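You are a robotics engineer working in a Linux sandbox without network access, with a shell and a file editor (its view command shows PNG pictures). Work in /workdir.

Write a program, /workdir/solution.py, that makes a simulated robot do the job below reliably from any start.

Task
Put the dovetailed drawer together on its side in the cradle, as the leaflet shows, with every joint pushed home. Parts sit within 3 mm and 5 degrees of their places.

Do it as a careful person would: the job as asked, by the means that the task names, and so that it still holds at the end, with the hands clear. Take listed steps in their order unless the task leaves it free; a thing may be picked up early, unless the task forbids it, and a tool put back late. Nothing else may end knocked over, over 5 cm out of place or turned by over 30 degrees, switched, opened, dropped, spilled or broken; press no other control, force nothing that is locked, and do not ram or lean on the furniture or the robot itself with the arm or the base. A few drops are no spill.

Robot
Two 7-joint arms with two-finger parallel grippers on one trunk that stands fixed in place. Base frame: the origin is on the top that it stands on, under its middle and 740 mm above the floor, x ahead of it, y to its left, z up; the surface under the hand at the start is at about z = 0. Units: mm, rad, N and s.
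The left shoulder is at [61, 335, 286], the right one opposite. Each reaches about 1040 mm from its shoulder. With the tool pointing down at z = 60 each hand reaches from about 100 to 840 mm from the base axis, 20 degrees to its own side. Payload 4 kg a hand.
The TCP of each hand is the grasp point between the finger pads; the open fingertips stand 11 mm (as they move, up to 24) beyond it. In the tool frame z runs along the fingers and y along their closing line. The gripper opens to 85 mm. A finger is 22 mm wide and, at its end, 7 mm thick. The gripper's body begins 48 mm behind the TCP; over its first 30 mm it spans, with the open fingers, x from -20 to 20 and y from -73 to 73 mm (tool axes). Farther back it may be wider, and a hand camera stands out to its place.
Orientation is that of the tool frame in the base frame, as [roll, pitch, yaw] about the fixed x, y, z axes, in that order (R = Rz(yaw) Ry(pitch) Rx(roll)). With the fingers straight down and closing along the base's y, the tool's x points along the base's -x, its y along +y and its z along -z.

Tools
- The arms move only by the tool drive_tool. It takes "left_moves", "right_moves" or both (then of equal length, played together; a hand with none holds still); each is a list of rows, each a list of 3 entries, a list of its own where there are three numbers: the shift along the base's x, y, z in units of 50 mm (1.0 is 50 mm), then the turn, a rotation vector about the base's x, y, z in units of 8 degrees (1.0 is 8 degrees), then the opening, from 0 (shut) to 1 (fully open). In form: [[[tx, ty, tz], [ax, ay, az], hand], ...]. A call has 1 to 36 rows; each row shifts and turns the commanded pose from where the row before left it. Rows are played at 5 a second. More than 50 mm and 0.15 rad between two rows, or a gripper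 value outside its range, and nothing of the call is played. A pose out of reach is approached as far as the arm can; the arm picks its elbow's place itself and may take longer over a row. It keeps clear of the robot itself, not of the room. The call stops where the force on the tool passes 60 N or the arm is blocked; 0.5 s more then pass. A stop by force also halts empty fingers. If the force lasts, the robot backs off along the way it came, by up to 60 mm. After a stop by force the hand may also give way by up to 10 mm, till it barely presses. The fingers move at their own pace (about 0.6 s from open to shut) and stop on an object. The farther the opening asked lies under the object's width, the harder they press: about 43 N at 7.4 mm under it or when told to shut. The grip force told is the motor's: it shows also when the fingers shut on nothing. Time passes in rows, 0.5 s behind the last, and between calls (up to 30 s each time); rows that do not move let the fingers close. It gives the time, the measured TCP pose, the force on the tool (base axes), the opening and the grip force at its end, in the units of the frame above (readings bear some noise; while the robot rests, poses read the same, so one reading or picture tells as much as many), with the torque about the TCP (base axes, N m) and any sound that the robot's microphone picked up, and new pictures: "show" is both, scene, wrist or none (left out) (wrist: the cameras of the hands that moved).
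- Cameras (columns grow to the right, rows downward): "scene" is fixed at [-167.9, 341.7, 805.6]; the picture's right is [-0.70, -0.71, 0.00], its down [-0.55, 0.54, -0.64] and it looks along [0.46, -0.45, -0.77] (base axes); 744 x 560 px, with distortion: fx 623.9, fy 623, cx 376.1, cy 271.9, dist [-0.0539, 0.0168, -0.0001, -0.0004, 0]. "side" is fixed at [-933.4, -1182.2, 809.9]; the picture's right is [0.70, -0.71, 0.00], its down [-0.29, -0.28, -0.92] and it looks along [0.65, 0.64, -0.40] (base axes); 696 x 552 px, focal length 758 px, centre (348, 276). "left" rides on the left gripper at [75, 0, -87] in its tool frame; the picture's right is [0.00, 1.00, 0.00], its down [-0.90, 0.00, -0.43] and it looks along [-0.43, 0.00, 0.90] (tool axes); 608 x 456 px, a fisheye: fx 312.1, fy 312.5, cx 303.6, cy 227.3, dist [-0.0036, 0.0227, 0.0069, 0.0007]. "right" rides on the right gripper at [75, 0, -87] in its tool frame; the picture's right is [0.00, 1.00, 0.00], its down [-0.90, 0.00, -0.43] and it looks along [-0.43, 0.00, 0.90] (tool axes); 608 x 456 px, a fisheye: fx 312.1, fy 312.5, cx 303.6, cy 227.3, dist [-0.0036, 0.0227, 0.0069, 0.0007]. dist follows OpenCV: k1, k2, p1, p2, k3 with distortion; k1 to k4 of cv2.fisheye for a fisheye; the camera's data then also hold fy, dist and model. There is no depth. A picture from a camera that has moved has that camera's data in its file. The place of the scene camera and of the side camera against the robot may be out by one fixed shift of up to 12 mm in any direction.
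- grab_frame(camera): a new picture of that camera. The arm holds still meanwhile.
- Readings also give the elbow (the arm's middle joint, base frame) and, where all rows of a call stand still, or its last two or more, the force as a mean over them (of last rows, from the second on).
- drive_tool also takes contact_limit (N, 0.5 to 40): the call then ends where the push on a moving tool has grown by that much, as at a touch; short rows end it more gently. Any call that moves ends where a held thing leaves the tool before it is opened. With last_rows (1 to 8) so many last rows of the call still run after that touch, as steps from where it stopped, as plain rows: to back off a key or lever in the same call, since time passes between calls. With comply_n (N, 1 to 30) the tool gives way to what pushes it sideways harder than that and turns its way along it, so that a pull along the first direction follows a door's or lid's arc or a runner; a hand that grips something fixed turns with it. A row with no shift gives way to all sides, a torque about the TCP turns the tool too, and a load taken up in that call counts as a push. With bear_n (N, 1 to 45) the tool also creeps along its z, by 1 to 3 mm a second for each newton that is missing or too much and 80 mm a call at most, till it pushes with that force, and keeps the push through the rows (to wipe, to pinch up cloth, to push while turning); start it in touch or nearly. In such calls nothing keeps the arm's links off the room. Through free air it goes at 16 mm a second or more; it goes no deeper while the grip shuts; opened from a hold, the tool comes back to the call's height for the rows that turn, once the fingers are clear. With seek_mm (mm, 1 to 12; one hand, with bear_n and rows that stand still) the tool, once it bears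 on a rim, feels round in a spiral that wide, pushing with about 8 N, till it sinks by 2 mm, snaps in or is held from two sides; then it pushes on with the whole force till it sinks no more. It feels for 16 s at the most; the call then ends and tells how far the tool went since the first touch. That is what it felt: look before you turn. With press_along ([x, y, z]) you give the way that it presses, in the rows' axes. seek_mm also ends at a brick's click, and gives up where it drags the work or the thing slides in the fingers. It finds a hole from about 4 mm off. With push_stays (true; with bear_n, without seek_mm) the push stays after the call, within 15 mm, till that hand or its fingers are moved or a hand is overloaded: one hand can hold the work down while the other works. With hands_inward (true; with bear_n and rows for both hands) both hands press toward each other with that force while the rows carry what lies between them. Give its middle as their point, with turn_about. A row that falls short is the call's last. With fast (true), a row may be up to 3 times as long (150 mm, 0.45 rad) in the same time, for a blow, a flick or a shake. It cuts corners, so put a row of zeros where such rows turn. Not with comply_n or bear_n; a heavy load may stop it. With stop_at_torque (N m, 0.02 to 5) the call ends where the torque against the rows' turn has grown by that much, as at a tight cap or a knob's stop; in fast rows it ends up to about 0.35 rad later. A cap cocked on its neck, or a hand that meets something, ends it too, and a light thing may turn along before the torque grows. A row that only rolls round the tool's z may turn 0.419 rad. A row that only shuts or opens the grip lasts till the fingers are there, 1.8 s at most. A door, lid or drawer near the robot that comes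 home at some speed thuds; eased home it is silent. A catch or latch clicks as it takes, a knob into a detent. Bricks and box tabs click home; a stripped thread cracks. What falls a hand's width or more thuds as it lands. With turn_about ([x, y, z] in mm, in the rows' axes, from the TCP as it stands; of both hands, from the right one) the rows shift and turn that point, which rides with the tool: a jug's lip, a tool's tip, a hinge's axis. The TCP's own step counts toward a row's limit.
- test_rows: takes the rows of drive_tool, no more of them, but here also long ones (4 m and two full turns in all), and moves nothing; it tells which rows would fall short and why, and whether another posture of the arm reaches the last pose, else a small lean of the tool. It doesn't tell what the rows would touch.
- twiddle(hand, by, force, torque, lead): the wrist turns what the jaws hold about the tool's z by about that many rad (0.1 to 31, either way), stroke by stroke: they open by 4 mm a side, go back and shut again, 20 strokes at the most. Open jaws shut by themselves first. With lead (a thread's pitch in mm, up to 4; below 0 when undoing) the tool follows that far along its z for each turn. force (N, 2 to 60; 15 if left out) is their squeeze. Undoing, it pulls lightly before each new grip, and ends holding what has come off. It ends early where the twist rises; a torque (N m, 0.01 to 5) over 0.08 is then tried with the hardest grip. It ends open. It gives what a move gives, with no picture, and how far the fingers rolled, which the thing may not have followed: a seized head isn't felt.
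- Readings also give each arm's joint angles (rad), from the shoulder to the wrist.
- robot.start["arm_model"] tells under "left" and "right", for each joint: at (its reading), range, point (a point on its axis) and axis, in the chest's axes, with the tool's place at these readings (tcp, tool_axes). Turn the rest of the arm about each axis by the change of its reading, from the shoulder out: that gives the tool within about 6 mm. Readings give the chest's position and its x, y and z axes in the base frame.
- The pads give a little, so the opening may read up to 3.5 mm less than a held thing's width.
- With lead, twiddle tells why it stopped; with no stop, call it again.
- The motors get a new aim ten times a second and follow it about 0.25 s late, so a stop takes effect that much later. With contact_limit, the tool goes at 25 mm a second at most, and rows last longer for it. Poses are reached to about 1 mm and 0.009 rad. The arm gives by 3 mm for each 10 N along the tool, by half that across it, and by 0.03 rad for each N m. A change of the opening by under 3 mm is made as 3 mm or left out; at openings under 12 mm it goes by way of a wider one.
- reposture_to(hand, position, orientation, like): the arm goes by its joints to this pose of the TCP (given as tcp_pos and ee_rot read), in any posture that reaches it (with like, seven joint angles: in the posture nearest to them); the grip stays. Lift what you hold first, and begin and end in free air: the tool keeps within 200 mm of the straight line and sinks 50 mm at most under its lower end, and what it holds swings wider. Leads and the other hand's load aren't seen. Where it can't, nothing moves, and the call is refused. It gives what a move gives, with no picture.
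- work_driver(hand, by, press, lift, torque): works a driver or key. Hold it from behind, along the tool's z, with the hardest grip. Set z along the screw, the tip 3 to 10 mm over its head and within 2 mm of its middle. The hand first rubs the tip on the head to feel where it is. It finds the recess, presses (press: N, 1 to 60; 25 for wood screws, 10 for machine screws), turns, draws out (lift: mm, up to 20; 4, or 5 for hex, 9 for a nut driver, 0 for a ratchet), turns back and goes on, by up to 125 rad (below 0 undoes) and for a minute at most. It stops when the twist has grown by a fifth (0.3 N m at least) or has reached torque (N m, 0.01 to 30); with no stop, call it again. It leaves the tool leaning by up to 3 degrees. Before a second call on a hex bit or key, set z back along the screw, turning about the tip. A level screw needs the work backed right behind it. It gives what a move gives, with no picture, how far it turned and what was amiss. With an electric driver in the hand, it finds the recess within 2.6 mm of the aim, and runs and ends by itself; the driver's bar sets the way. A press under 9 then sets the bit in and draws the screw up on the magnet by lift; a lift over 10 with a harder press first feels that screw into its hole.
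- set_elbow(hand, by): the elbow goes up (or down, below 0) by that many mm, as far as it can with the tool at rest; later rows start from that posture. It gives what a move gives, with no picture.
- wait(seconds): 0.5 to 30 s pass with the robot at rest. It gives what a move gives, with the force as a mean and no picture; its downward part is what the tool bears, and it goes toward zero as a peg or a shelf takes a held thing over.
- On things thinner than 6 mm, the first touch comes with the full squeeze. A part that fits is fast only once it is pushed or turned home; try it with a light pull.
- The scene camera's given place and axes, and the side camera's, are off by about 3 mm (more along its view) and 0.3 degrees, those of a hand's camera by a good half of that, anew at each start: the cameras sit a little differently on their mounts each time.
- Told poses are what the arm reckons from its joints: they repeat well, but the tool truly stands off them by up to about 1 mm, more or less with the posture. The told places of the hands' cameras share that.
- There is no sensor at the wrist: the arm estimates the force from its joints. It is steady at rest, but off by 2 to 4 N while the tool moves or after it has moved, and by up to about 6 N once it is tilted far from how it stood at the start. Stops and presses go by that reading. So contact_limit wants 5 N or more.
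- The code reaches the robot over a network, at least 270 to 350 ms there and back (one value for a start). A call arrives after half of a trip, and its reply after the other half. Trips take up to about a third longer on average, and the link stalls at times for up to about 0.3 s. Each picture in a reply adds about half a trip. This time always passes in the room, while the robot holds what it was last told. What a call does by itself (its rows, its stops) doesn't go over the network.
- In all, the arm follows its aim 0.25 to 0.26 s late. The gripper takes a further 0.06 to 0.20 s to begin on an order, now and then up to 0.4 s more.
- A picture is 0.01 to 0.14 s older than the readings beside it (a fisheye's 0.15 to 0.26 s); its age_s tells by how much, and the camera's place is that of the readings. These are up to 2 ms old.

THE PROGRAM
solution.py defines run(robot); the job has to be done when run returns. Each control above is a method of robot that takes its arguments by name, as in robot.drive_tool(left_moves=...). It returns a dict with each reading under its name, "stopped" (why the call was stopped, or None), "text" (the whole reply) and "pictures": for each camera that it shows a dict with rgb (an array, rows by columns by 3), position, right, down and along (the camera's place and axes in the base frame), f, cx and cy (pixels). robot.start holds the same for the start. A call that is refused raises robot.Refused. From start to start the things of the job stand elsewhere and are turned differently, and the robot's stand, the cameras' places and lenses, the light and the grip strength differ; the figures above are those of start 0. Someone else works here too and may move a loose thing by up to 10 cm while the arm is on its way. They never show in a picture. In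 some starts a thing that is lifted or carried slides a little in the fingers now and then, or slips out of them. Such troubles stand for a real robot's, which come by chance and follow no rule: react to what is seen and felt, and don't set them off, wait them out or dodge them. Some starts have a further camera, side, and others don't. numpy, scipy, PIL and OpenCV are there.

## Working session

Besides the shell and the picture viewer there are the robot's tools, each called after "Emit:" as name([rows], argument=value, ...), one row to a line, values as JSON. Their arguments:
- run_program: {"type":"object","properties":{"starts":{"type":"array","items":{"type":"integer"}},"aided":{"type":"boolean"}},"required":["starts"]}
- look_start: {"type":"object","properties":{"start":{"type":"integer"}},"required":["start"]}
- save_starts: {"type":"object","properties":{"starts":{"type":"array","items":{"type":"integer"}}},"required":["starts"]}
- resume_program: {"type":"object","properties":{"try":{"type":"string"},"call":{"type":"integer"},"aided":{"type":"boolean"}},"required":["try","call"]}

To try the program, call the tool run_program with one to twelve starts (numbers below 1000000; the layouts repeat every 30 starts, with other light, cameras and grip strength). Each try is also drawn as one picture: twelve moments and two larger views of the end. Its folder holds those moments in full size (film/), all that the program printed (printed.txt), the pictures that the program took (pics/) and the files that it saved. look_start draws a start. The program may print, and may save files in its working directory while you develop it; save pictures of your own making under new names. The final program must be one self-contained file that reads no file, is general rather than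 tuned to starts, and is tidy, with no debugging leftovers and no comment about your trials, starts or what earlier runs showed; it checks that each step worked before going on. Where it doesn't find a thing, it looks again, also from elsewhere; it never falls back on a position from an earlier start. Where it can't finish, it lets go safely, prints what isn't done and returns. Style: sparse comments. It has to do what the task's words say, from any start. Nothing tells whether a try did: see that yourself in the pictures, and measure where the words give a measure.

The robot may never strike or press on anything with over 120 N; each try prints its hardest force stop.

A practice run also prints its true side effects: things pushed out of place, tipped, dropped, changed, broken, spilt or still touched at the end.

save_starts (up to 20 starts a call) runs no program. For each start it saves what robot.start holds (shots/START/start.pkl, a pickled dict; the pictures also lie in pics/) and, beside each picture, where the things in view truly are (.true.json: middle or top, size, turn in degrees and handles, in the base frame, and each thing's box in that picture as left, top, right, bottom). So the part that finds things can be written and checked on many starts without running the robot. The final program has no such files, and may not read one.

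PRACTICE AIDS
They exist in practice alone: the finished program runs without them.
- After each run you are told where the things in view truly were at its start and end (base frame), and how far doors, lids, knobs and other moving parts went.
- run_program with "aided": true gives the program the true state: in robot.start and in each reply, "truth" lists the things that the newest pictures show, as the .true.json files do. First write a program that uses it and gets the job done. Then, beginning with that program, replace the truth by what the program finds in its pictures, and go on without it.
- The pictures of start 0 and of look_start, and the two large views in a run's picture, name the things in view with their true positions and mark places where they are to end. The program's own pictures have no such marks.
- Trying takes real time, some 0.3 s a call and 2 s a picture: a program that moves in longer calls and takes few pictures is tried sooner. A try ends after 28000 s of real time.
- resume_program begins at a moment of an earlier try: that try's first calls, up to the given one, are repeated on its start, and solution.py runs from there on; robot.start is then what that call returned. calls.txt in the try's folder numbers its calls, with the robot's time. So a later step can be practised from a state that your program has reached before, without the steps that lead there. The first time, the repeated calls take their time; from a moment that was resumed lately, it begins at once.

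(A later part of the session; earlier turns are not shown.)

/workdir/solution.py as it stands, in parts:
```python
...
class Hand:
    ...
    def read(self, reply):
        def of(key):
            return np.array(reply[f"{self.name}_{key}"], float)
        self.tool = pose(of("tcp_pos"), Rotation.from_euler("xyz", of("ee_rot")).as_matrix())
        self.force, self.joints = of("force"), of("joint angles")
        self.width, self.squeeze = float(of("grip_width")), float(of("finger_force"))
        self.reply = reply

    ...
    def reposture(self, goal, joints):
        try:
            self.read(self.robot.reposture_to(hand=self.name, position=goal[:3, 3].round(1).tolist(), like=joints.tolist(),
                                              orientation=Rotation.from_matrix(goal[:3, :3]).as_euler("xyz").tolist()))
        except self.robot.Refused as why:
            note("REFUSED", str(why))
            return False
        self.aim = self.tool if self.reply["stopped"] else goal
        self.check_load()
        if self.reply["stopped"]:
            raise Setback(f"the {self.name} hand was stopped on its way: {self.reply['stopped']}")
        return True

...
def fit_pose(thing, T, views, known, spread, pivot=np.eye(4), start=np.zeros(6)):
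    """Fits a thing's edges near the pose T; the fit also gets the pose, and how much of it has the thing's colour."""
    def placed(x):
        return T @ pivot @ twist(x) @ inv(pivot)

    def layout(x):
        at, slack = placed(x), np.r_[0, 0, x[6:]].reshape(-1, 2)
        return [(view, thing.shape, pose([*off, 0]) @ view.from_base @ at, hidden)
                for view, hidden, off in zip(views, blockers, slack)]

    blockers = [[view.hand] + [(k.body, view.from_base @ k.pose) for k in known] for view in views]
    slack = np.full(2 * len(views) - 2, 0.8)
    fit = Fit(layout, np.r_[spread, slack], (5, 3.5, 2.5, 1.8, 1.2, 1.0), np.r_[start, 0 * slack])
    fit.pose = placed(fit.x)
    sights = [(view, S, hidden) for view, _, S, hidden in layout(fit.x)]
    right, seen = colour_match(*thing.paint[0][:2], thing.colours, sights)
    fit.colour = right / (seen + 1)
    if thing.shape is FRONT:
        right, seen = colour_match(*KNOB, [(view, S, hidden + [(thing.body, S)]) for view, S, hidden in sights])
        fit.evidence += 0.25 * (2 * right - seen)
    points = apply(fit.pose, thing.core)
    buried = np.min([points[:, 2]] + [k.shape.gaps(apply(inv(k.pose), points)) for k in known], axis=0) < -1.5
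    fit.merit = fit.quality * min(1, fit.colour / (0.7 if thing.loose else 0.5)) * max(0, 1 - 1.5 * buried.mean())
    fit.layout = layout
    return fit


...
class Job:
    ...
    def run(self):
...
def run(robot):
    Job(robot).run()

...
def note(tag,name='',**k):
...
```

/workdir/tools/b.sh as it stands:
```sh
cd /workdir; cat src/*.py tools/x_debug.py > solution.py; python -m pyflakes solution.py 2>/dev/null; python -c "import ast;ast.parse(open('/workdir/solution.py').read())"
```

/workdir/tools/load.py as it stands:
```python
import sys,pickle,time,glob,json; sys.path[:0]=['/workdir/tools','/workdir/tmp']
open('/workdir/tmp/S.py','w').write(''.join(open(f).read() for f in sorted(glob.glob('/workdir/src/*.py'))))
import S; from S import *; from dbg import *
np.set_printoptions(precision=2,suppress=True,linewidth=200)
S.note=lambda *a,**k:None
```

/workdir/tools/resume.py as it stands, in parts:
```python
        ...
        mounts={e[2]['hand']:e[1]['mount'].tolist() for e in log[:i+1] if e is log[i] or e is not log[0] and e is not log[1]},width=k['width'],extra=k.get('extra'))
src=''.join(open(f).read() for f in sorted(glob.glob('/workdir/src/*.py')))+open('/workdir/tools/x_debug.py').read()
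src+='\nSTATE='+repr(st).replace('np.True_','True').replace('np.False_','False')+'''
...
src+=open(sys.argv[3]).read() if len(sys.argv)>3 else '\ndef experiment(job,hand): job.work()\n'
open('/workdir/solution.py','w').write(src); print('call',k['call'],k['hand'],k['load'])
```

```bash
cd /workdir && sed -n 1,330p src/g_job.py
```

```text
# ---------------------------------------------------------------- the job

ORDER = ("front", "back", "bottom", "first divider", "second divider", "upper side")
RAILS = Solid(cradle_pieces())
LOOKOUTS = {"right": [(410, -360), (410, -110), (230, -130), (230, -430)],
            "left": [(410, 300), (410, 80), (230, 60), (230, 250)]}
PARKING = {"left": pose([300, 450, 360], DOWN), "right": pose([300, -520, 360], DOWN)}
DRAWER_TOP = 129
PATIENCE = 24
# how far a fitted part may shift and turn about its foot
PLAYS = {FRONT: (0.3, 0.6, 0.2, 0.01, 0.003, 0.008), BACK: (0.3, 0.6, 0.2, 0.01, 0.003, 0.008),
         PANEL: (0.3, 0.5, 0.2, 0.002, 0.004, 0.002), DIVIDER: (1.5, 0.25, 0.2, 0.003, 0.003, 0.006),
         UPPER: (0.5, 1, 0.5, 0.005, 0.005, 0.004)}
# how far along x and y a part is swayed when it stands on something short of its seat
SWEEPS = {FRONT: (0.3, 0.6), BACK: (0.3, 0.6), PANEL: (1.1, 0), DIVIDER: (0, 0.9), UPPER: (0.8, 0.8)}


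class Job:
    def __init__(self, robot):
        self.hands = [Hand(robot, "right"), Hand(robot, "left")]
        self.things = make_things()
        self.cradle, self.parts = self.things["cradle"], [self.things[name] for name in ORDER]
        self.views, self.sights, self.frame = [], [], None
        self.rng, self.doubt = np.random.default_rng(0), 0

    def known(self, *but):
        held = [hand.load for hand in self.hands]
        return [t for t in self.things.values() if t.pose is not None and t not in but and t not in held]

    def fitted(self):
        return [part for part in self.parts if part.fitted]

    # ---- getting about

    @staticmethod
    def bulk(load=None, hold=None):
        """Corners of the hand and its load, in the tool's frame."""
        points = hand_solid(85).corners
        return np.vstack([points, apply(hold, load.bounds)]) if load else points

    def skyline(self):
        return max([DRAWER_TOP] + [apply(t.pose, t.bounds)[:, 2].max() for t in self.known()])

    def raised(self, tool, bulk, extra=0):
        """The pose above, at which the hand and its load pass over everything."""
        return shifted(tool, max(0, self.skyline() + HEADROOM + extra - apply(tool, bulk)[:, 2].min()) * Z)

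    def sweeps_clear(self, hand, start, end, bulk):
        swept = np.array([apply(hand.arm.tool_at(q), bulk) for q in np.linspace(start, end, 16)])
        low = swept[swept[..., 2] < TALL]
        return swept[..., 2].min() > self.skyline() + 9 and STAND.gaps(swept.reshape(-1, 3)).min() > 8 and \
            low[:, 0].max(initial=0) < max(swept[[0, -1], :, 0].max(), 400) + 15

    def cross(self, hand, goal, *then):
        """Gets above the goal, or gives the rows that do; None if there is no way."""
        bulk = self.bulk(hand.load, hand.hold)
        for extra in (0, 45, 90, 135):
            start, end = (self.raised(T, bulk, extra) for T in (hand.aim, goal))
            joints = hand.arm.posture([end, goal, *then])[1]
            if joints is None:
                return None
            if np.abs(joints - hand.joints).max() < 0.45:
                return hand.path(hand.aim, start) + [start] + hand.path(start, end) + [end]
            short = start[2, 3] > hand.aim[2, 3] + 1 and hand.play(hand.path(hand.aim, start))
            if self.sweeps_clear(hand, hand.joints, joints, bulk) and hand.swing(end, joints):
                note("swing", hand.name, extra=extra, t=hand.reply["time_s"])
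                return [end]
            if short:
                break
        return None

    def travel(self, hand, goal, *then, show=None):
        """Up, across and down to the goal, in a posture that suits the poses to come; False if out of reach."""
        for other in self.hands:
            if other is not hand and goal is not PARKING[hand.name]:
                self.park(other)
        joints, way = hand.arm.posture([goal, *then])[1], self.cross(hand, goal, *then)
        for share in () if joints is None else (0.5, 0.25, 0.75):
            if way is None:
                spin = spin_of(hand.arm.tool_at(hand.joints + share * (joints - hand.joints))[:3, :3] @ DOWN)
                y = hand.aim[1, 3] + share * (goal[1, 3] - hand.aim[1, 3])
                note("via", hand.name, share=share, y=y, spin=spin)
                self.drive(hand, self.cross(hand, pose([300, 0.7 * y + 0.3 * hand.arm.shoulder[1], 250], turn(spin * Z) @ DOWN)) or [])
                way = self.cross(hand, goal, *then)
        arrived = bool(way) and self.drive(hand, way + hand.path(way[-1], goal) + [goal], show)
        if not arrived:
            hand.arm.barred += then
        return arrived

    @staticmethod
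    def drive(hand, poses, show=None):
        """False if the poses are out of reach."""
        stopped = hand.play(poses, show)
        if stopped and stopped != OUT_OF_REACH:
            raise Setback(f"the {hand.name} hand was stopped on its way: {stopped}")
        return not stopped or close(hand.tool, poses[-1], 4, 0.03)

    def rise(self, hand):
        goal = self.raised(hand.aim, self.bulk(hand.load, hand.hold))
        if goal[2, 3] > hand.aim[2, 3] + 1:
            hand.move(goal, pace=20, rest=0)

    def park(self, hand):
        spot = PARKING[hand.name]
        if not (close(hand.aim, spot, 20, 0.5) or self.travel(hand, spot)):
            hand.move(shifted(hand.aim, 80 * unit((spot - hand.aim)[:3, 3])), pace=10, contact_limit=8)
            self.travel(hand, spot)

    def nearest_hand(self, point):
        return min(self.hands, key=lambda hand: np.linalg.norm((hand.tool[:3, 3] + hand.arm.shoulder) / 2 - point))

    def look_from(self, hand, spot):
        self.rise(hand)
        hand.opening = 1
        for yaw in (0, -0.4, 0.4, -0.8, 0.8):
            if self.travel(hand, pose(spot, turn(yaw * Z) @ DOWN), show="wrist"):
                return [hand.view()]
        return []

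    def look_round(self, point):
        hand = min(self.hands, key=lambda h: np.linalg.norm(h.arm.shoulder - point))
        return [view for x, y in point[:2] + [(0, -120), (70, 0), (0, 120)]
                for view in self.look_from(hand, [np.clip(x, 230, 430), y, 220])]

    # ---- finding

    def survey(self, lost=None, last=None):
        """Looks over the whole top, and closely round where a thing was lost; finds all that has moved or is missing."""
        dx, dy = self.rng.uniform((-40, -40), (10, 40)) if self.views else (0, 0)
        self.views = [view for hand in self.hands for x, y in LOOKOUTS[hand.name]
                      for view in self.look_from(hand, [x + dx, y + dy, 330])]
        if last is not None:
            self.views += self.look_round(last[:3, 3] + (dx, dy, 0))
        for thing in self.known(self.cradle, *self.fitted()):
            if not self.follow(thing, self.views, flips=False):
                thing.pose = None
        for thing in self.things.values():
            if thing.pose is None:
                self.accept(thing, locate(thing, self.views, self.known(), last if thing is lost else None))

    def accept(self, thing, fit):
        if fit is None or fit.merit < (GOOD if thing is self.cradle else FAIR if thing.loose else 0.3):
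            return False
        thing.pose = fit.pose
        return True

    def follow(self, thing, views, flips=True):
        """Updates a thing's pose if these views show it near where it was."""
        known = self.known(thing)
        fit = refine(thing, thing.pose, best_views(thing.pose, views, 4), known, 4, 0.05)
        return self.accept(thing, polish(thing, fit, views, known, 4, flips))

    def find(self, thing):
        last, thing.pose = thing.pose, None
        for _ in range(3):
            self.survey(thing, last)
            if thing.pose is not None:
                return
        raise Setback(f"the {thing.name} is nowhere to be seen")

    # ---- checking

    def examine(self, part, views):
        """Fits a part as it may stand in its joints: at home, too high or leaning."""
        spread = np.multiply(PLAYS[part.shape], (1.5, 1.5, 0, 1, 1, 1)) + (0, 0, 5, 0.08 * (part.shape is not PANEL), 0, 0)
        starts = [(rise, 0) for rise in (0, GROOVE_DEPTH, PIN_LENGTH) if rise <= part.entry]
        starts += [(0, lean) for lean in (-0.2, -0.13, -0.06, 0.06, 0.13, 0.2) if part.half[1] < 50]
        home, known, foot = self.frame @ part.home, self.known(part), pose(-part.half[2] * Z)
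        fit = max((fit_pose(part, home, views, known, spread, foot, (0, 0, rise, lean, 0, 0)) for rise, lean in starts),
                  key=lambda f: f.evidence)
        for flip in part.unlike[1:]:
            turned = fit_pose(part, fit.pose @ flip, views, known, PLAYS[part.shape])
            if turned.evidence > fit.evidence + 40:
                fit.pose, fit.merit = turned.pose, 0
        return fit

    def review(self):
        """Looks into the drawer from its open side, and notes which parts lean or are out of their joints."""
        if not self.fitted() or self.strays():
            return
        centre, upper = self.cradle.pose[:3, 3], self.parts[-1]
        hand = self.nearest_hand(centre)
        views = [view for dy in (-45, 45) for view in self.look_from(hand, [centre[0] - 50, centre[1] + dy, 210])]
        self.frame = fit_pose(self.cradle, self.cradle.pose, views, self.known(self.cradle), [1.5, 1.5, 0.7, 0.002, 0.002, 0.004]).pose
        covered = self.parts[2:5] if upper.fitted else []
        for part in self.fitted():
            part.pose = self.frame @ part.home
        for part in [p for p in self.fitted() if p not in covered]:
            fit = self.examine(part, views)
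            rise, lean = fit.x[2], abs(fit.x[3])
            part.pose, part.leans = fit.pose, lean > 2 * DEG and part is not upper
            part.fitted = fit.merit > FAIR and rise + lean * HALF_LENGTH * (part is upper) < 2.2
            note("review", part.name, fit=fit, layout=fit.layout, off=fit.x[:6], ok=part.fitted, leans=part.leans)
            if not part.fitted:
                print(f"The {part.name} isn't home.")
        upper.fitted = upper.fitted and all(p.fitted and not p.leans for p in self.parts)

    def straighten(self, part):
        """Shuts the fingers gently round the place where a leaning board should stand."""
        print(f"The {part.name} leans; setting it upright.")
        goal = self.frame @ part.home @ pose((part.half[2] - 6) * Z, DOWN)
        hand, span = self.nearest_hand(goal[:3, 3]), 2 * part.half[1]
        opening = 46 if part.shape is DIVIDER else 66
        self.rise(hand)
        hand.opening = opening / 85
        if not self.travel(hand, shifted(goal, 45 * Z), goal) or hand.move(goal, pace=5, contact_limit=7):
            raise Setback(f"the fingers can't get round the {part.name}")
        for width in np.arange(opening, span - 5, -5):
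            hand.grip(width)
        self.release(hand, span)

    # ---- planning

    @staticmethod
    def takes(part, start, planner):
        """The grasps that are free with the part at this pose, with their costs."""
        found = [(g.cost + planner.cost(start @ inv(g.hold), g.opening, g.span), g) for g in grasps(part, start)]
        return [(cost, g) for cost, g in found if cost < np.inf and fits_in_hand(part, g)]

    def strain(self, hand, part, grasp, start, goal):
        """How awkward the arm's postures are at both ends of a move, and how far its joints turn between them."""
        start, end = (T @ inv(grasp.hold) for T in (start, goal))
        bulk, approach = self.bulk(part, grasp.hold), start @ pose(-100 * Z)
        placing, after = hand.arm.posture([self.raised(end, bulk, 45), end])
        taking, before = (0, hand.joints) if hand.load or after is None else \
            hand.arm.posture([self.raised(start, bulk, 45), self.raised(approach, self.bulk(), 45), approach, start])
        if before is None or after is None:
            return np.inf
        return taking + placing + 0.5 * np.abs(after - before).max() + np.linalg.norm(hand.arm.shoulder - start[:3, 3]) / 500

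    def ways(self, part, start, takes, goals, planner, hands):
        """Yields a hand, a grasp and a goal for each goal that can be reached, cheapest first."""
        queue, served = [], set()
        takes, goals = ([(cost + self.doubt * self.rng.random(), item) for cost, item in items] for items in (takes, goals))
        for (i, (taking, grasp)), (j, (placing, goal)) in itertools.product(enumerate(takes), enumerate(goals)):
            tool = goal @ inv(grasp.hold)
            lever = np.linalg.norm((tool - goal)[:2, 3]) + 2 * max(0, (goal - tool)[2, 3])
            heapq.heappush(queue, (taking + placing + 1.5 * planner.cost(tool, grasp.span + 10, grasp.span) + lever / 25, i, j, -1))
        while queue and queue[0][0] < np.inf:
            cost, i, j, k = heapq.heappop(queue)
            grasp, goal = takes[i][1], goals[j][1]
            if j not in served and k < 0:
                for k, hand in enumerate(hands):
                    heapq.heappush(queue, (cost - 1 + self.strain(hand, part, grasp, start, goal), i, j, k))
            elif j not in served:
                served.add(j)
                yield hands[k], grasp, goal

    def resting_places(self, part):
        """Lists of places to leave a part at: turned as it goes in, tipped over, and lying as it does now."""
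        if part.shape is PANEL:
            block = self.things["panel block"]
            slots = [] if block.pose is None else [pose([*block.pose[:2, 3], SLOT_FLOOR + 52], block.pose[:3, :3])]
            return [[(0, slot @ flip) for slot in slots for flip in part.alike]]
        floor = Floor(self.views, self.known(part))
        upright = [flip[:3, :3] for flip in part.alike if flip[0, 0] > 0]
        tipped = [turn(90 * DEG * axis) for axis in ((X, -X) if part.shape is UPPER else (X, Y, -Y))]
        return [[place for R in attitudes for yaw in COMPASS[::2] for place in floor.places(part, turn(yaw * Z) @ R)]
                for attitudes in (upright, tipped, [part.pose[:3, :3]])]

    def way_home(self, part, start, takes, planner):
        """A move into the drawer; the front and the back are stood up first, so that their grooves can be seen."""
        if part.shape in (FRONT, BACK) and start[2, 2] < 0.8:
            return None
        homes = [(0, self.cradle.pose @ part.home @ flip) for flip in part.alike]
        return next(self.ways(part, start, [t for t in takes if suits_fitting(part, t[1])], homes, planner, self.hands), None)

    def way_on(self, part, start, takes, planner, stages, hands):
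        """A move to a resting place from which the part can go home, if need be by way of earlier stages."""
        for stage, goals in enumerate(stages):
            for way in itertools.islice(self.ways(part, start, takes, goals, planner, hands), 8):
                then = part, way[2], self.takes(part, way[2], planner), planner
                if rests(part, way[2]) and (self.way_home(*then) or self.way_on(*then, stages[:stage], self.hands)):
                    return way
        return None

    def way_aside(self, part, takes, planner, hands):
        """A move to a resting place: one that leads home, or else any that may open a new way."""
        state, stages = (part, part.pose, takes, planner), self.resting_places(part)
        return self.way_on(*state, stages, hands) or next(self.ways(*state[:3], sum(stages, []), planner, hands), None)

    def carry(self, part, fit=True):
        """Fits a part if it can be held the right way for that, or else sets it down elsewhere for a better hold."""
        planner = Planner(part, self.known(part), self.doubt)
        takes = self.takes(part, part.pose, planner)
        direct = fit and self.way_home(part, part.pose, takes, planner)
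        way = direct or self.way_aside(part, takes, planner, self.hands)
        if not way:
            raise Setback(f"there is no way to take hold of the {part.name}", part)
        hand, grasp, goal = way
        note("plan", part.name, hand=hand.name, span=grasp.span, direct=bool(direct), start=twist_of(part.pose @ inv(grasp.hold) @ pose(R=DOWN)), end=twist_of(goal @ inv(grasp.hold) @ pose(R=DOWN)))
        self.pick(hand, part, grasp)
        if direct:
            self.insert(hand, part, goal)
        else:
            self.lift(hand)
            self.set_down(hand, part, goal)

    def put_away(self, hand):
        part = hand.load
        part.pose = hand.tool @ hand.hold
        held = Grasp(hand.hold, hand.grasp.span, 0, 0)
        way = self.way_aside(part, [(0, held)], Planner(part, self.known(part), self.doubt), [hand])
        if not way:
            raise Setback(f"there is no place to put the {part.name}")
        self.set_down(hand, part, way[2])

    # ---- handling

    def pick(self, hand, part, grasp):
        self.rise(hand)
        hand.opening, views = grasp.opening / 85, []
        for back in (100, 50):
            before, goal = part.pose, part.pose @ inv(grasp.hold) @ pose(-back * Z)
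            if views:
                hand.move(goal, rest=2, show="wrist")
            elif not self.travel(hand, goal, goal @ pose(back * Z), show="wrist"):
                raise Setback(f"the {part.name} is out of reach", part)
            views.append(hand.view())
            seen = self.follow(part, views, flips=False)
            note("approach", part.name, off=twist_of(inv(before) @ part.pose))
            if not seen:
                raise Setback(f"the {part.name} isn't where it was seen", part)
            if not close(part.pose, before, 15, 0.25):
                raise Setback(f"the {part.name} lies otherwise than was thought")
        goal = part.pose @ inv(grasp.hold)
        goal[2, 3] += max(0, 1.5 - apply(goal, hand_solid(int(grasp.span)).corners)[:, 2].min())
        hand.move(goal @ pose(-45 * Z), rest=0)
```

```bash
cd /workdir && sed -n 331,645p src/g_job.py
```

```text
        if hand.move(goal, pace=6, contact_limit=8) and np.linalg.norm((hand.tool - goal)[:3, 3]) > 3:
            note("met", part.name, off=twist_of(inv(goal) @ hand.tool), f=hand.force, text=hand.reply["stopped"])
            hand.move(goal @ pose(-60 * Z), pace=15)
            raise Setback(f"the fingers met something on their way to the {part.name}", part)
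        hand.grip(0)
        note("grip", part.name, width=hand.width, squeeze=hand.squeeze, force=hand.force)
        if not grasp.least < hand.width < grasp.span + 5:
            hand.grip(grasp.opening)
            hand.move(goal @ pose(-60 * Z), pace=15)
            raise Setback(f"the fingers missed the {part.name}", part)
        off = twist_of(inv(hand.tool) @ part.pose @ inv(grasp.hold))
        hand.gripped = hand.hold = twist(off * (1, 0, 1, 0, 1, 0)) @ grasp.hold
        hand.load, hand.grasp = part, grasp

    @staticmethod
    def lift(hand):
        hand.move(shifted(hand.aim, 30 * Z), pace=10, rest=0)

    @staticmethod
    def follow_slip(hand, view):
        """Finds whether the load has slid or tipped between the pads, and notes where it is now."""
        down = unit(-hand.tool[2, :3] * (1, 0, 1))

        def slide(x):
            return pose(x[0] * down + x[1] * np.cross(Y, down), turn(x[2] * Y))

        def layout(x):
            return [(view, hand.load.shape, inv(hand.mount) @ slide(x) @ hand.hold, [view.hand])]

        fit = firm = Fit(layout, (0.8, 0.7, 0.006), (3, 2, 1.4, 1))
        for spread, tips in (((8, 1, 0.015), [0]), ((8, 4, 0.1), [-0.25, -0.1, 0.1, 0.25])):
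            tries = [Fit(layout, spread, start=(drop, 0, tip)) for drop in (0, 4, 8) for tip in tips]
            best = max((f for f in tries if f.x[0] > -2), key=lambda f: f.evidence, default=fit)
            fit = best if best.evidence > fit.evidence + 5 + 0.06 * firm.count else fit
        slid = fit is not firm or np.hypot(*fit.x[:2]) > 1.5
        note("slip", hand.load.name, firm=firm, x=firm.x * (1, 1, 1e3), best=fit, bx=fit.x * (1, 1, 1e3), moved=slid)
        if slid:
            hand.hold, hand.gripped = slide(fit.x) @ hand.hold, slide(fit.x) @ hand.gripped
            view.gripped = hand.gripped
        return slid

    def set_down(self, hand, part, goal):
        def above(height, dx=0):
            return shifted(goal @ pose(dx * X), height * Z) @ inv(hand.hold)

        if not self.travel(hand, above(45), above(0), show="wrist"):
            raise Setback(f"the place for the {part.name} is out of reach")
        self.follow_slip(hand, hand.view())
        for dx in (0, 1.5, -1.5, 3, -3, 0) if part.shape is PANEL else (0,):
            hand.move(above(28, dx), pace=10)
            hand.move(above(-8, dx), pace=2, contact_limit=6)
            note("down", part.name, off=twist_of(inv(goal) @ hand.tool @ hand.hold), f=hand.force)
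            if (hand.tool @ hand.hold)[2, 3] < goal[2, 3] + 12:
                break
        part.pose = goal
        self.release(hand, hand.grasp.span)
        if not self.follow(part, self.look_round(goal[:3, 3])):
            raise Setback(f"the {part.name} didn't stay where it was put", part)

    @staticmethod
    def release(hand, span):
        hand.load = None
        hand.grip(span + 12)
        hand.move(hand.aim @ pose(-80 * Z), pace=20)

    # ---- fitting

    def sight(self, hand):
        """Takes a picture, and measures the lower side, the fitted parts and the held part against each other."""
        view = hand.view()
        slid, self.sights = self.follow_slip(hand, view), self.sights[-3:] + [view]
        fitted = self.fitted()
        shapes = [SIDE] + [p.shape for p in fitted + [hand.load]]

        def poses(x, view):
            frame, *plays, held = [twist(part) for part in x.reshape(-1, 6)]
            frame = self.cradle.pose @ frame
            stood = [frame @ pose(p.home[:3, 3] * (1, 1, 0)) @ T @ pose(p.home[2, 3] * Z) for p, T in zip(fitted, plays)]
            return [frame, *stood, view.tool @ held @ view.gripped]

        def layout(x):
            scenes = [(view, [(shape, view.from_base @ T) for shape, T in zip(shapes, poses(x, view))]) for view in self.sights]
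            return [(view, shape, T, [view.hand, (RAILS, placed[0][1])] + placed[:i] + placed[i + 1:])
                    for view, placed in scenes for i, (shape, T) in enumerate(placed)]

        spread = [2, 2, 1, 0.003, 0.003, 0.005] + [s for p in fitted for s in PLAYS[p.shape]] + [0.6, 0.2, 0.7, 0.003, 0.005, 0.003]
        start = np.r_[twist_of(inv(self.cradle.pose) @ self.frame), np.zeros(len(spread) - 12), twist_of(hand.hold @ inv(hand.gripped))]
        fit = Fit(layout, spread, (6, 4, 3, 2, 1.4, 1, 1), start)
        self.frame, *rest = poses(fit.x, view)
        for part, T in zip(fitted + [hand.load], rest):
            part.pose = T
        hand.hold = inv(hand.tool) @ hand.load.pose
        note("sight", hand.load.name, fit=fit, layout=layout, x=[fit.x[:6], fit.x[-6:]])
        return slid

    def seat(self, part):
        """Where the part has to go; the bottom and the upper side follow the front and the back."""
        T = part.home
        if part.half[1] > 50:
            level = (0, 0, INNER_HEIGHT / 2)
            a, b = (apply(inv(self.frame) @ end.pose, level) - apply(end.home, level) for end in self.parts[:2])
            T = pose((a + b) / 2 * (1, 1, 0), turn((b - a)[0] / (2 * HALF_LENGTH - BOARD) * Z)) @ T
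        return pose((self.frame @ T)[:3, 3], turn(spin_of((self.frame @ T)[:3, :3]) * Z))

    def over(self, hand, height, offset=(0, 0)):
        return self.seat(hand.load) @ pose([*offset, height]) @ inv(hand.hold)

    def miss(self, hand):
        return twist_of(inv(self.seat(hand.load)) @ hand.tool @ hand.hold)

    def measure(self, hand, part):
        """Sights the part against its joints from beside them, where it doesn't hide them, and then from over them."""
        if part.shape is UPPER:
            camera = inv(hand.hold) @ hand.mount
            eye, ray = camera[:3, 3], camera[:3, :3] @ (0, -0.2, 1)
            seen = eye[1] - ray[1] * eye[2] / min(ray[2], -0.5)
            asides = [(-66, end.home[1, 3] - seen) for end in self.parts[:2]]
        else:
            asides = [(-12, 0) if part.shape is PANEL else (-8 * (part.shape is DIVIDER), np.sign(part.home[1, 3]) * 14)]
        for _ in range(3):
            hand.move(self.over(hand, part.entry + 16), pace=8, rest=0, contact_limit=10)
            if part.shape is DIVIDER:
                self.touch_off(hand, asides[0])
            for offset in asides:
                hand.move(self.over(hand, part.entry + 16, offset), pace=25, rest=2, show="wrist")
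                self.sight(hand)
            hand.move(self.over(hand, part.entry + 16), pace=25, rest=0)
            hand.move(self.over(hand, part.entry + 7, (-1, 0)), pace=8, rest=2, show="wrist", contact_limit=10)
            # the upper side slides along its length, where it has play
            if not self.sight(hand) or part.shape is UPPER:
                return

    def touch_off(self, hand, offset):
        """Feels how far a divider has slid, which its edge hardly shows, by standing it on the lower side."""
        entry = hand.load.entry
        hand.move(self.over(hand, entry + 16, offset), pace=15, rest=0)
        touched = hand.move(self.over(hand, entry - 4, offset), pace=2, contact_limit=7)
        slid = self.miss(hand)[2] - entry
        note("touch", hand.load.name, slid=slid, f=hand.force, stop=bool(touched))
        if touched and abs(slid) > 1.5:
            hand.gripped = hand.hold = inv(hand.tool) @ shifted(hand.tool @ hand.hold, -slid * Z)
            self.sights = []

    def line_up(self, hand, height, offset, slack):
        part = hand.load
        foot = box(*np.c_[-part.half, part.half])[::2]
        hand.land(self.over(hand, height, offset), apply(hand.hold, foot), slack, self.rng)
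        note("lined", part.name, miss=self.miss(hand))

    def sink(self, hand, height, pace=1.0, limit=7):
        """Straight down to a height above the seat; False if the part stands on something before that."""
        stop = hand.move(shifted(hand.aim, (height - self.miss(hand)[2]) * Z), pace, contact_limit=limit)
        note("sink", hand.load.name, to=height, miss=self.miss(hand), f=hand.force, stop=bool(stop))
        return self.miss(hand)[2] < max(height, 0) + 2

    def sway(self, hand, top, bottom, sweep, rows, middle=(0, 0)):
        """Sinks while going to and fro, so that an edge finds its groove."""
        phases = self.rng.uniform(0, 2 * np.pi, 2) + np.outer(np.arange(rows), (0.6, 0.45))
        heights, offsets = np.linspace(top, bottom, rows), middle + np.multiply(sweep, np.sin(phases))
        way = [shifted(hand.aim, (top - self.miss(hand)[2]) * Z)] + [self.over(hand, h, d) for h, d in zip(heights, offsets)]
        stop = hand.play(way + [self.over(hand, bottom, middle)] * 2, contact_limit=10)
        note("sway", hand.load.name, to=bottom, miss=self.miss(hand), f=hand.force, stop=bool(stop))
        return self.miss(hand)[2] < max(bottom, 0) + 2

    def bed_in(self, hand, scales):
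        sweep = np.array(SWEEPS[hand.load.shape])
        return self.sink(hand, -2, limit=9) or any(self.sway(hand, self.miss(hand)[2] + 2, -2, k * sweep, 26) for k in scales)

    def enter(self, hand, part, slack, offsets, scales):
        """Lines the part up just above its joints and tries places round there till it goes in."""
        slid = False
        for attempt, offset in enumerate(offsets):
            if attempt % 2 == 0 or slid and part.shape is not UPPER:
                self.measure(hand, part)
            self.line_up(hand, part.entry + 3, offset, slack)
            if (part.entry < 5 or self.sink(hand, part.entry - 5)) and self.bed_in(hand, scales):
                return True
            slid = self.follow_slip(hand, hand.view())
            if slid and self.miss(hand)[2] < part.entry - 3 and self.bed_in(hand, scales):
                return True
            hand.move(shifted(hand.aim, (part.entry + 6 - self.miss(hand)[2]) * Z), pace=4, rest=0)
            self.sights = []
        return False

    def slide_bottom(self, hand, part):
        """The back's corner pin overhangs its groove and would pinch the bottom. So the bottom starts beside
        the grooves; the front and the back give way, and drop onto its ends as it sways past them."""
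        self.measure(hand, part)
        self.line_up(hand, part.entry + 4, (2, 0), (0.35, 0.5))
        if self.sink(hand, 76, 2) and self.sway(hand, 76, 38, (1.3, 0), 53, (-0.4, 0)):
            self.sink(hand, 8, 2)
        # a slide doesn't show on the bottom's edge, so the review has the last word
        return self.miss(hand)[2] < 30 and (self.bed_in(hand, (0.6, 1, 1.4, 0.8, 1.8, 1)) or self.miss(hand)[2] < 12)

    def bring_in(self, hand, part):
        self.lift(hand)
        self.frame, self.sights = self.cradle.pose, []
        for other in self.fitted():
            other.pose = self.frame @ other.home
        aside = (-45, 0) if part.half[1] > 50 else (-14 * (part.shape is DIVIDER), -np.sign(part.home[1, 3]) * 18)
        if not self.travel(hand, self.over(hand, part.entry + 45, aside), self.over(hand, 0), show="wrist"):
            raise Setback("the cradle is out of reach")
        self.sight(hand)
        hand.move(self.over(hand, part.entry + 45, (-6, 0)), pace=15)
        steps = np.array([0, 0.4, -0.4, -0.8, 0, 0.8, 1.2, -1.2])[:, None]
        if part.shape is PANEL:
            return self.slide_bottom(hand, part)
        if part.shape is DIVIDER:
            return self.enter(hand, part, (0.5, 0.15), steps[:5] * (0, 1), (0.8, 1.4))
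        if part.shape is UPPER:
            return self.enter(hand, part, (0.25, 0.35), steps[:6] * (1, 0), (0.7, 1, 1.4, 1))
        return self.enter(hand, part, (0.2, 0.35), steps * (1, 0), (1,))

    def insert(self, hand, part, goal):
        flip = min(part.alike, key=lambda f: angle_between(self.cradle.pose @ part.home @ f, goal))
        hand.gripped = hand.hold = hand.hold @ flip
        if not (self.nearly_home(part, 7, 0.05) and self.bed_in(hand, (0.7, 1.2)) or self.bring_in(hand, part)):
            raise Setback(f"the {part.name} doesn't go home")
        hand.move(shifted(hand.aim, -4 * Z), pace=2, rest=2)
        note("press", part.name, miss=self.miss(hand), force=hand.force)
        hand.move(shifted(hand.aim, max(0, hand.tool[2, 3] - hand.aim[2, 3] - 1) * Z), pace=2)
        note("relax", part.name, miss=self.miss(hand), force=hand.force)
        part.pose, part.fitted = hand.tool @ hand.hold, True
        self.release(hand, hand.grasp.span)

    # ---- the whole

    def nearly_home(self, part, rise, lean):
        home, foot = (self.cradle.pose if self.frame is None else self.frame) @ part.home, -part.half[2] * Z
        T = min((part.pose @ flip for flip in part.alike), key=lambda T: angle_between(T, home))
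        return angle_between(T, home) < lean and (np.abs(apply(inv(home) @ T, foot) - foot) < (4, 4, rise)).all()

    def strays(self):
        """The parts that lie on the drawer or in it without being fitted, highest first."""
        def on_drawer(part):
            points = apply(inv(self.cradle.pose) @ part.pose, part.core)
            return (np.abs(points[:, :2]) < (HALF_WIDTH + 6, HALF_LENGTH + 6)).all(1).any()
        return sorted((p for p in self.known(*self.fitted()) if p.loose and on_drawer(p)), key=lambda p: -p.pose[2, 3])

    def advance(self, part):
        """One step toward getting this part home."""
        if self.cradle.pose is None:
            self.find(self.cradle)
        strays = [p for p in self.strays() if p is not part]
        if strays:
            self.carry(strays[0], fit=False)
        elif part.fitted:
            self.straighten(part)
        else:
            if part.pose is None:
                self.find(part)
            self.carry(part)
        self.review()

    def recover(self, lost):
        for hand in self.hands:
            self.rise(hand)
            if hand.load:
                self.put_away(hand)
        if lost and not lost.fitted:
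            self.find(lost)
            lost.fitted = self.nearly_home(lost, 3, 0.25)
        self.review()

    def next_part(self):
        return next((part for part in self.parts if part.leans or not part.fitted), None)

    def work(self):
        trouble, most, tries = None, 0, 0
        while tries < PATIENCE and (trouble or self.next_part()):
            self.doubt = np.clip(0.4 * (tries - 2), 0, 3)
            try:
                if trouble:
                    self.recover(trouble.lost)
                trouble = None
                if self.next_part():
                    self.advance(self.next_part())
            except Setback as why:
                print(f"Setback: {why}.")
                note("SETBACK", str(why))
                trouble = why
            tries += 1
            if len(self.fitted()) > most:
                most, tries = len(self.fitted()), 0
                for hand in self.hands:
                    hand.arm.barred = []

    def finish(self):
        """Lowers what a hand still holds till it is borne, clears the hands and says what is done."""
        for hand in self.hands:
            with contextlib.suppress(Setback):
                if hand.load:
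                    hand.move(shifted(hand.aim, -hand.aim[2, 3] * Z), pace=4, contact_limit=6)
                    self.release(hand, hand.grasp.span)
            with contextlib.suppress(Setback):
                self.park(hand)
        undone = [part.name for part in self.parts if part.leans or not part.fitted]
        print("Not done: " + ", ".join(undone) + "." if undone else "The drawer is together.")

    def run(self):
        with contextlib.suppress(Setback):
            for hand in self.hands:
                hand.calibrate(hand.view())
                hand.move(pose([*hand.aim[:2, 3], max(340, hand.aim[2, 3])], hand.aim[:3, :3]))
            self.survey()
        self.work()
        self.finish()


def run(robot):
    Job(robot).run()
```

```bash
cd /workdir && cat > tools/final.py <<'E'
import glob,re,ast,subprocess,sys
src=''.join(open(f).read() for f in sorted(glob.glob('/workdir/src/*.py')))
out=[]
for l in src.split('\n'):
    s=l.strip()
    if s.startswith('note(') or s=='fit.layout = layout': continue
    l=re.sub(r'^(\s*)stop = ',r'\1',l).replace('except self.robot.Refused as why:','except self.robot.Refused:')
    out.append(l)
txt='\n'.join(out)
ast.parse(txt)
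path=sys.argv[1] if len(sys.argv)>1 else '/workdir/solution.py'
open(path,'w').write(txt)
print(subprocess.run(['python','-m','pyflakes',path],capture_output=True,text=True))
print(len(out),'lines; longest',max(map(len,out)))
E
python tools/final.py tmp/clean.py; cat tools/n.sh; cat tools/t35.py; grep -n "divider" runs/038_start203/notes.txt | head -40
```

```text
CompletedProcess(args=['python', '-m', 'pyflakes', 'tmp/clean.py'], returncode=1, stdout='', stderr='
python3.13: No module named pyflakes\n')
1644 lines; longest 141
# n.sh RUN FROM COUNT : the main lines of a run's notes
grep -E "plan|SETB|FORCED|STOP|REFUS|down|grip|met |via|review|accept (${4:-zzz})" runs/$1/notes.txt | sed 's/it found no way there; nothing moved//; s/\.[0-9][0-9]\([] ]\)/\1/g' | cut -c1-150 | tail -n +$2 | head -$3
from t23 import *
job,log=job_at('038_start203',39); part=job.things['second divider']; known=job.known(part); T=part.pose
for vs in ([39],[39,40],[37,38,39]):
    views=[log[i][1] for i in vs]; out=[]
    for dx in (0,-5,-10,-15,5):
        f=refine(part,T@pose(dx*X),views,known,4,.05); out.append('%d: q%.2f c%.2f m%.2f n%d dx%.1f'%(dx,f.quality,f.colour,f.merit,f.count,(inv(T)@f.pose)[0,3]))
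    print(vs,out)
import re
from collections import defaultdict
D=defaultdict(list); A=defaultdict(list); Sg=defaultdict(list)
for run in sorted(glob.glob('runs/03[478]*')):
    direct=False; first=False
    for l in open(run+'/notes.txt'):
        if run.endswith('203') and l.startswith('#146'): break
        m=re.search(r'plan (.*) hand.*direct=(\w+)',l)
        if m: direct=m[2]=='True'; first=True
        m=re.search(r'v(\d+) slip (.*) firm=q(\S+).*best=q(\S+)',l)
        if m and direct: D[m[2][-7:],first].append((float(m[4]),run[-3:]+':'+m[1])); first=False
        m=re.search(r'v(\d+) sight (.*) fit=q(\S+)',l)
        if m: Sg[m[2][-7:]].append((float(m[3]),run[-3:]+':'+m[1]))
        m=re.search(r'v(\d+) approach (.*) off=\[(\S+) (\S+) (\S+) \|',l)
        if m: A[m[2][-7:]].append((-round(float(np.linalg.norm([float(m[k]) for k in (3,4,5)])),1),run[-3:]+':'+m[1]))
for nm,d in (('slip',D),('sight',Sg),('approach',A)):
    for k,v in sorted(d.items()): print(nm,k,len(v),'med',np.median([a for a,_ in v]),sorted(v)[:7])
12:#19 v9 accept first divider ok=True fit=q0.79 c0.92 m0.79 n689 pose=[336.44 211.43 59.48 | -15 13 -1652]
13:#19 v9 accept second divider ok=True fit=q0.79 c0.93 m0.79 n686 pose=[287.67 214.41 59.63 | -1 2 1503]
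93:#115 v31 plan first divider hand=left span=8.00 direct=True start=[337.19 211.47 101.38 | 13 15 1489] end=[313.77 46.06 112.16 | -2 -2 -1]
96:#122 v32 accept first divider ok=True fit=q0.73 c0.84 m0.73 n173 pose=[335.60 212.17 59.79 | -32 31 -1602]
97:#122 v32 approach first divider off=[-0.67 -0.91 0.30 | -22 -0 50]
98:#123 v33 accept first divider ok=True fit=q0.70 c0.88 m0.70 n307 pose=[336.18 212.17 59.95 | -28 27 -1597]
99:#123 v33 approach first divider off=[-0.01 0.58 0.18 | 5 0 5]
100:#126 v33 grip first divider width=8.10 squeeze=20.90 force=[-0.3  1.  -0.3]
102:#130 v34 slip first divider firm=q0.74 n120 x=[ 0.85  0.25 -3.45] best=q0.74 n120 bx=[ 0.85  0.25 -3.45] moved=False
103:#130 v34 sight first divider fit=q0.76 n951 x=([-0.88 0.21 -0.95 | -2 -2 3] [0.33 -0.03 0.73 | 3 -4 -0])
104:#134 v34 touch first divider slid=-1.22 f=[-0.2 -0.9 -1.4] stop=True
105:#135 v35 slip first divider firm=q0.85 n120 x=[-0.09  0.06  0.12] best=q0.85 n120 bx=[-0.09  0.06  0.12] moved=False
106:#135 v35 sight first divider fit=q0.75 n1783 x=([-0.73 0.36 -0.63 | 0 -3 4] [0.39 -0.03 0.65 | 3 -4 -1])
107:#137 v36 slip first divider firm=q0.88 n120 x=[-0.16  0.01 -3.19] best=q0.88 n120 bx=[-0.16  0.01 -3.19] moved=False
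108:#137 v36 sight first divider fit=q0.74 n2590 x=([-0.51 0.30 -1.12 | -2 -1 3] [0.43 -0.03 0.55 | 4 -4 -1])
110:#139 v36 lined first divider miss=[-0.15 -0.30 6.81 | 4 1 3]
111:#140 v36 sink first divider to=-2 miss=[0.15 -0.01 -0.59 | 4 1 3] f=[ 0.4 -0.5  2.1] stop=False
112:#141 v36 press first divider miss=[0.37 -0.46 -0.79 | 5 -2 1] force=[-1.1  0.9 11.2]
113:#142 v36 relax first divider miss=[0.53 -0.45 -0.59 | 3 -1 1] force=[ 0.5 -0.2  2.4]
117:#146 v38 review first divider fit=q0.70 c0.81 m0.70 n391 off=[-1.08 0.19 -2.12 | -9 2 0] ok=True leans=False
118:#146 v38 plan second divider hand=left span=8.00 direct=True start=[287.70 214.50 101.54 | -1 2 1503] end=[313.71 -9.34 112.29 | -2 -2 -1]
120:#148 v39 accept second divider ok=True fit=q0.69 c0.69 m0.68 n101 pose=[283.97 200.18 59.44 | 7 7 1533]
121:#148 v39 approach second divider off=[-14.45 2.73 -0.23 | 8 -2 30]
122:#149 v40 accept second divider ok=True fit=q0.65 c0.65 m0.60 n258 pose=[284.40 198.63 59.74 | -4 -4 1537]
123:#149 v40 approach second divider off=[-1.54 -0.48 0.31 | -14 -1 4]
124:#152 v40 grip second divider width=8.10 squeeze=21.30 force=[-0.6 -1.4  0.4]
126:#156 v41 slip second divider firm=q0.15 n120 x=[0.17 0.34 1.43] best=q0.15 n120 bx=[0.17 0.34 1.43] moved=False
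127:#156 v41 sight second divider fit=q0.26 n1002 x=([-0.82 -0.13 1.49 | -1 3 5] [0.37 -0.04 0.12 | 0 1 -0])
128:#160 v41 touch second divider slid=2.14 f=[-0.6  2.5  0.3] stop=True
129:#161 v42 slip second divider firm=q0.15 n120 x=[ 0.05 -0.1  -3.31] best=q0.15 n120 bx=[ 0.05 -0.1  -3.31] moved=False
130:#161 v42 sight second divider fit=q0.17 n964 x=([-3.31 -0.40 -0.40 | -1 3 2] [-0.11 -0.03 0.05 | -0 -3 -0])
131:#163 v43 slip second divider firm=q0.17 n120 x=[0.02 0.37 3.38] best=q0.25 n74 bx=[   0.16    5.5  -253.41] moved=True
132:#163 v43 sight second divider fit=q0.17 n1895 x=([-2.94 -0.12 -1.14 | -2 1 3] [-0.08 -0.02 -0.02 | 0 -3 -0])
133:#166 v43 touch second divider slid=16.12 f=[ 0.9 -0.4  0.7] stop=True
134:#167 v44 slip second divider firm=q0.11 n64 x=[-0.12 -0.05  0.06] best=q0.22 n53 bx=[13.47  1.31  4.74] moved=True
135:#167 v44 sight second divider fit=q0.22 n885 x=([-2.37 -0.94 -0.01 | -0 -1 -2] [0.02 0.05 -0.00 | -0 -0 -0])
136:#169 v45 slip second divider firm=q0.20 n54 x=[-0.24 -1.18 -7.61] best=q0.20 n54 bx=[-0.24 -1.18 -7.61] moved=False
137:#169 v45 sight second divider fit=q0.20 n1933 x=([-2.46 -0.66 1.11 | 1 3 -3] [0.03 0.21 -0.05 | -1 -0 -0])
139:#179 v45 lined second divider miss=[0.24 0.20 7.25 | -1 -1 1]
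140:#180 v45 sink second divider to=-2 miss=[0.04 0.30 -1.45 | -1 -1 1] f=[ 0.3 -1.9  2. ] stop=False
```

```bash
cd /workdir && cat tools/t23.py tools/ov.py tools/logs.py tools/base.py tmp/p1.py | head -150; cat runs/038_start174/printed.txt
```

```text
# t23.py RUN VIEW PART [twist]: offline plan from a logged state
from logs import *
class R:
    def __init__(s,n): s.start=pickle.load(open(f'shots/{n%30}/start.pkl','rb'))
def job_at(run,i):
    log=load_log(run); job=Job(R(int(run.split('start')[1]))); job.views=[v for t,v,k in log[2:10]]
    for n,(p,f) in log[i][2]['things'].items(): job.things[n].pose,job.things[n].fitted=p,f
    return job,log
def chain(job,part):
    for step in range(4):
        t0=time.time(); planner=Planner(part,job.known(part),job.doubt); state=part,part.pose,job.takes(part,part.pose,planner),planner
        direct=job.way_home(*state); way=direct or job.way_aside(part,state[2],planner,job.hands)
        if not way: print('  none; takes',len(state[2]),'%.1fs'%(time.time()-t0)); return False
        h,g,goal=way; a,b=part.pose@inv(g.hold),goal@inv(g.hold)
        print('  ',h.name,'span%d'%g.span,'cost%.1f'%g.cost,a[:3,3].round(),a[:3,2],'->',b[:3,3].round(),b[:3,2],'up',goal[2,:3].round(1),'%.1fs'%(time.time()-t0))
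        if direct: return True
        part.pose=goal
if __name__=='__main__':
    job,log=job_at(sys.argv[1],int(sys.argv[2])); part=job.things[sys.argv[3]]
    if len(sys.argv)>4: part.pose=twist(np.array(eval(sys.argv[4]))*[1,1,1,1e-3,1e-3,1e-3])
    chain(job,part)
from logs import *
run=sys.argv[1]; log=load_log(run); sc=float(sys.argv[2]); ims=[]
roi=[int(a) for a in sys.argv[3].split(',')] if ',' in sys.argv[3] else None
for a in sys.argv[4:]:
    raw=a.endswith('r'); i=int(a.rstrip('r')); _,v,k=log[i]
    im=cv2.resize((255*(v.rgb/255)**0.75).astype(np.uint8),None,fx=sc,fy=sc,interpolation=cv2.INTER_CUBIC)
    if not raw:
      for n,T,idx,hits in k.get('overlay',[]):
        uv=v.project(apply(T,getattr(S,n).points[idx]))
        for p,h in zip(uv,hits): cv2.circle(im,tuple(int(round(c*16)) for c in (p+0.5)*sc-0.5),int(16*max(.8,sc/3.5)),(0,160,255) if h>0.5 else (255,0,0),-1,cv2.LINE_AA,4)
    if roi: im=im[int(roi[1]*sc):int(roi[3]*sc),int(roi[0]*sc):int(roi[2]*sc)].copy()
    cv2.putText(im,a,(5,22),0,.8,(255,255,0),2); ims.append(im)
sheet(ims,'tmp/a.png',1900)
from load import *
def load_log(run):
    out=[]
    for tag,d,k in pickle.load(open(glob.glob(f'/workdir/runs/{run}/log.pkl')[0],'rb')):
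        v=View.__new__(View); v.__dict__.update(d); v.rgb=v.rgb.astype(np.float32); v.shares=None
        v.hand=(Solid(hand_pieces(k.get('width',85))),inv(v.mount)); out.append((tag,v,k))
    return out
def things(log):
    d={}
    for _,_,k in log:
        for t in k.get('truth') or []: d[(t['name'],tuple(t.get('centre',[0])))]=t
    return list(d.values())
if __name__=='__main__':
    ims=[]
    for r in sys.argv[1:]:
        ims+=[cv2.resize(v.rgb.astype(np.uint8),None,fx=.78,fy=.78,interpolation=cv2.INTER_AREA) for t,v,k in load_log(r) if t!='start']
    sheet(ims,'tmp/a.png',1920)
import numpy as np, cv2, pickle, time
from scipy.spatial.transform import Rotation as Rot

def rotv(v): return Rot.from_rotvec(np.asarray(v,float)).as_matrix()
def logr(R): return Rot.from_matrix(R).as_rotvec()
def rz(a): return rotv([0,0,a])
DOWN=np.diag([-1.,1,-1])
D=np.radians

class Arm:
    def __init__(s,robot,name,reply):
        s.robot,s.name=robot,name
        s.take(reply); s.opening=min(1,reply[name+'_grip_width']/85)
    def take(s,r):
        n=s.name
        s.p=np.array(r[n+'_tcp_pos'],float); s.R=Rot.from_euler('xyz',r[n+'_ee_rot']).as_matrix()
        s.f=np.array(r[n+'_force']); s.t=np.array(r[n+'_wrist_torque']); s.w=r[n+'_grip_width']; s.q=np.array(r[n+'_joint angles']); s.ff=r[n+'_finger_force']; s.last=r
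    def rows(s,dp,dr,step=40,rstep=0.13):
        n=max(1,int(np.ceil(max(np.linalg.norm(dp)/step,np.linalg.norm(dr)/rstep))))
        return [[list(map(float,dp/n/50)),list(map(float,dr/n/D(8))),float(s.opening)] for _ in range(n)]
    def drive(s,rows,**k):
        while rows:
            kk=dict(k)
            if len(rows)>36: kk.pop('show',None)
            r=s.robot.drive_tool(**{s.name+'_moves':rows[:36]},**kk); s.take(r); rows=rows[36:]
            if r['stopped']: print('STOPPED',r['stopped']); break
        return r
    def go(s,p,R=None,step=40,**k):
        R=s.R if R is None else R
        return s.drive(s.rows(np.array(p,float)-s.p,logr(R@s.R.T),step),**k)
    def snap(s):
        r=s.robot.grab_frame(camera=s.name); return r
def aim(target,dist,yaw,tilt=0):
    "tool pose whose camera looks at the target; tilt is of the tool about its y"
    R=rz(yaw)@rotv([0,tilt,0])@DOWN
    along=R@np.array([-0.4318,0,0.902])
    return np.array(target)-dist*along-R@np.array([75,0,-87.]),R
import re
def sub(path, old, new):
    s=open(path).read(); assert s.count(old)==1,(path,old[:60],s.count(old)); open(path,'w').write(s.replace(old,new))
def between(path,a,b,new):
    s=open(path).read(); i=s.index(a); j=s.index(b,i); open(path,'w').write(s[:i]+new+s[j:])
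Setback: the front slipped out of the fingers.
Setback: the front slipped out of the fingers.
Setback: the upper side lies otherwise than was thought.
Setback: the upper side slipped out of the fingers.
Setback: the upper side slipped out of the fingers.
Setback: the upper side slipped out of the fingers.
Setback: the upper side slipped out of the fingers.
Setback: the upper side slipped out of the fingers.
The drawer is together.
fitted [1, 1, 1, 1, 1, 1] calls 681 views 235
```

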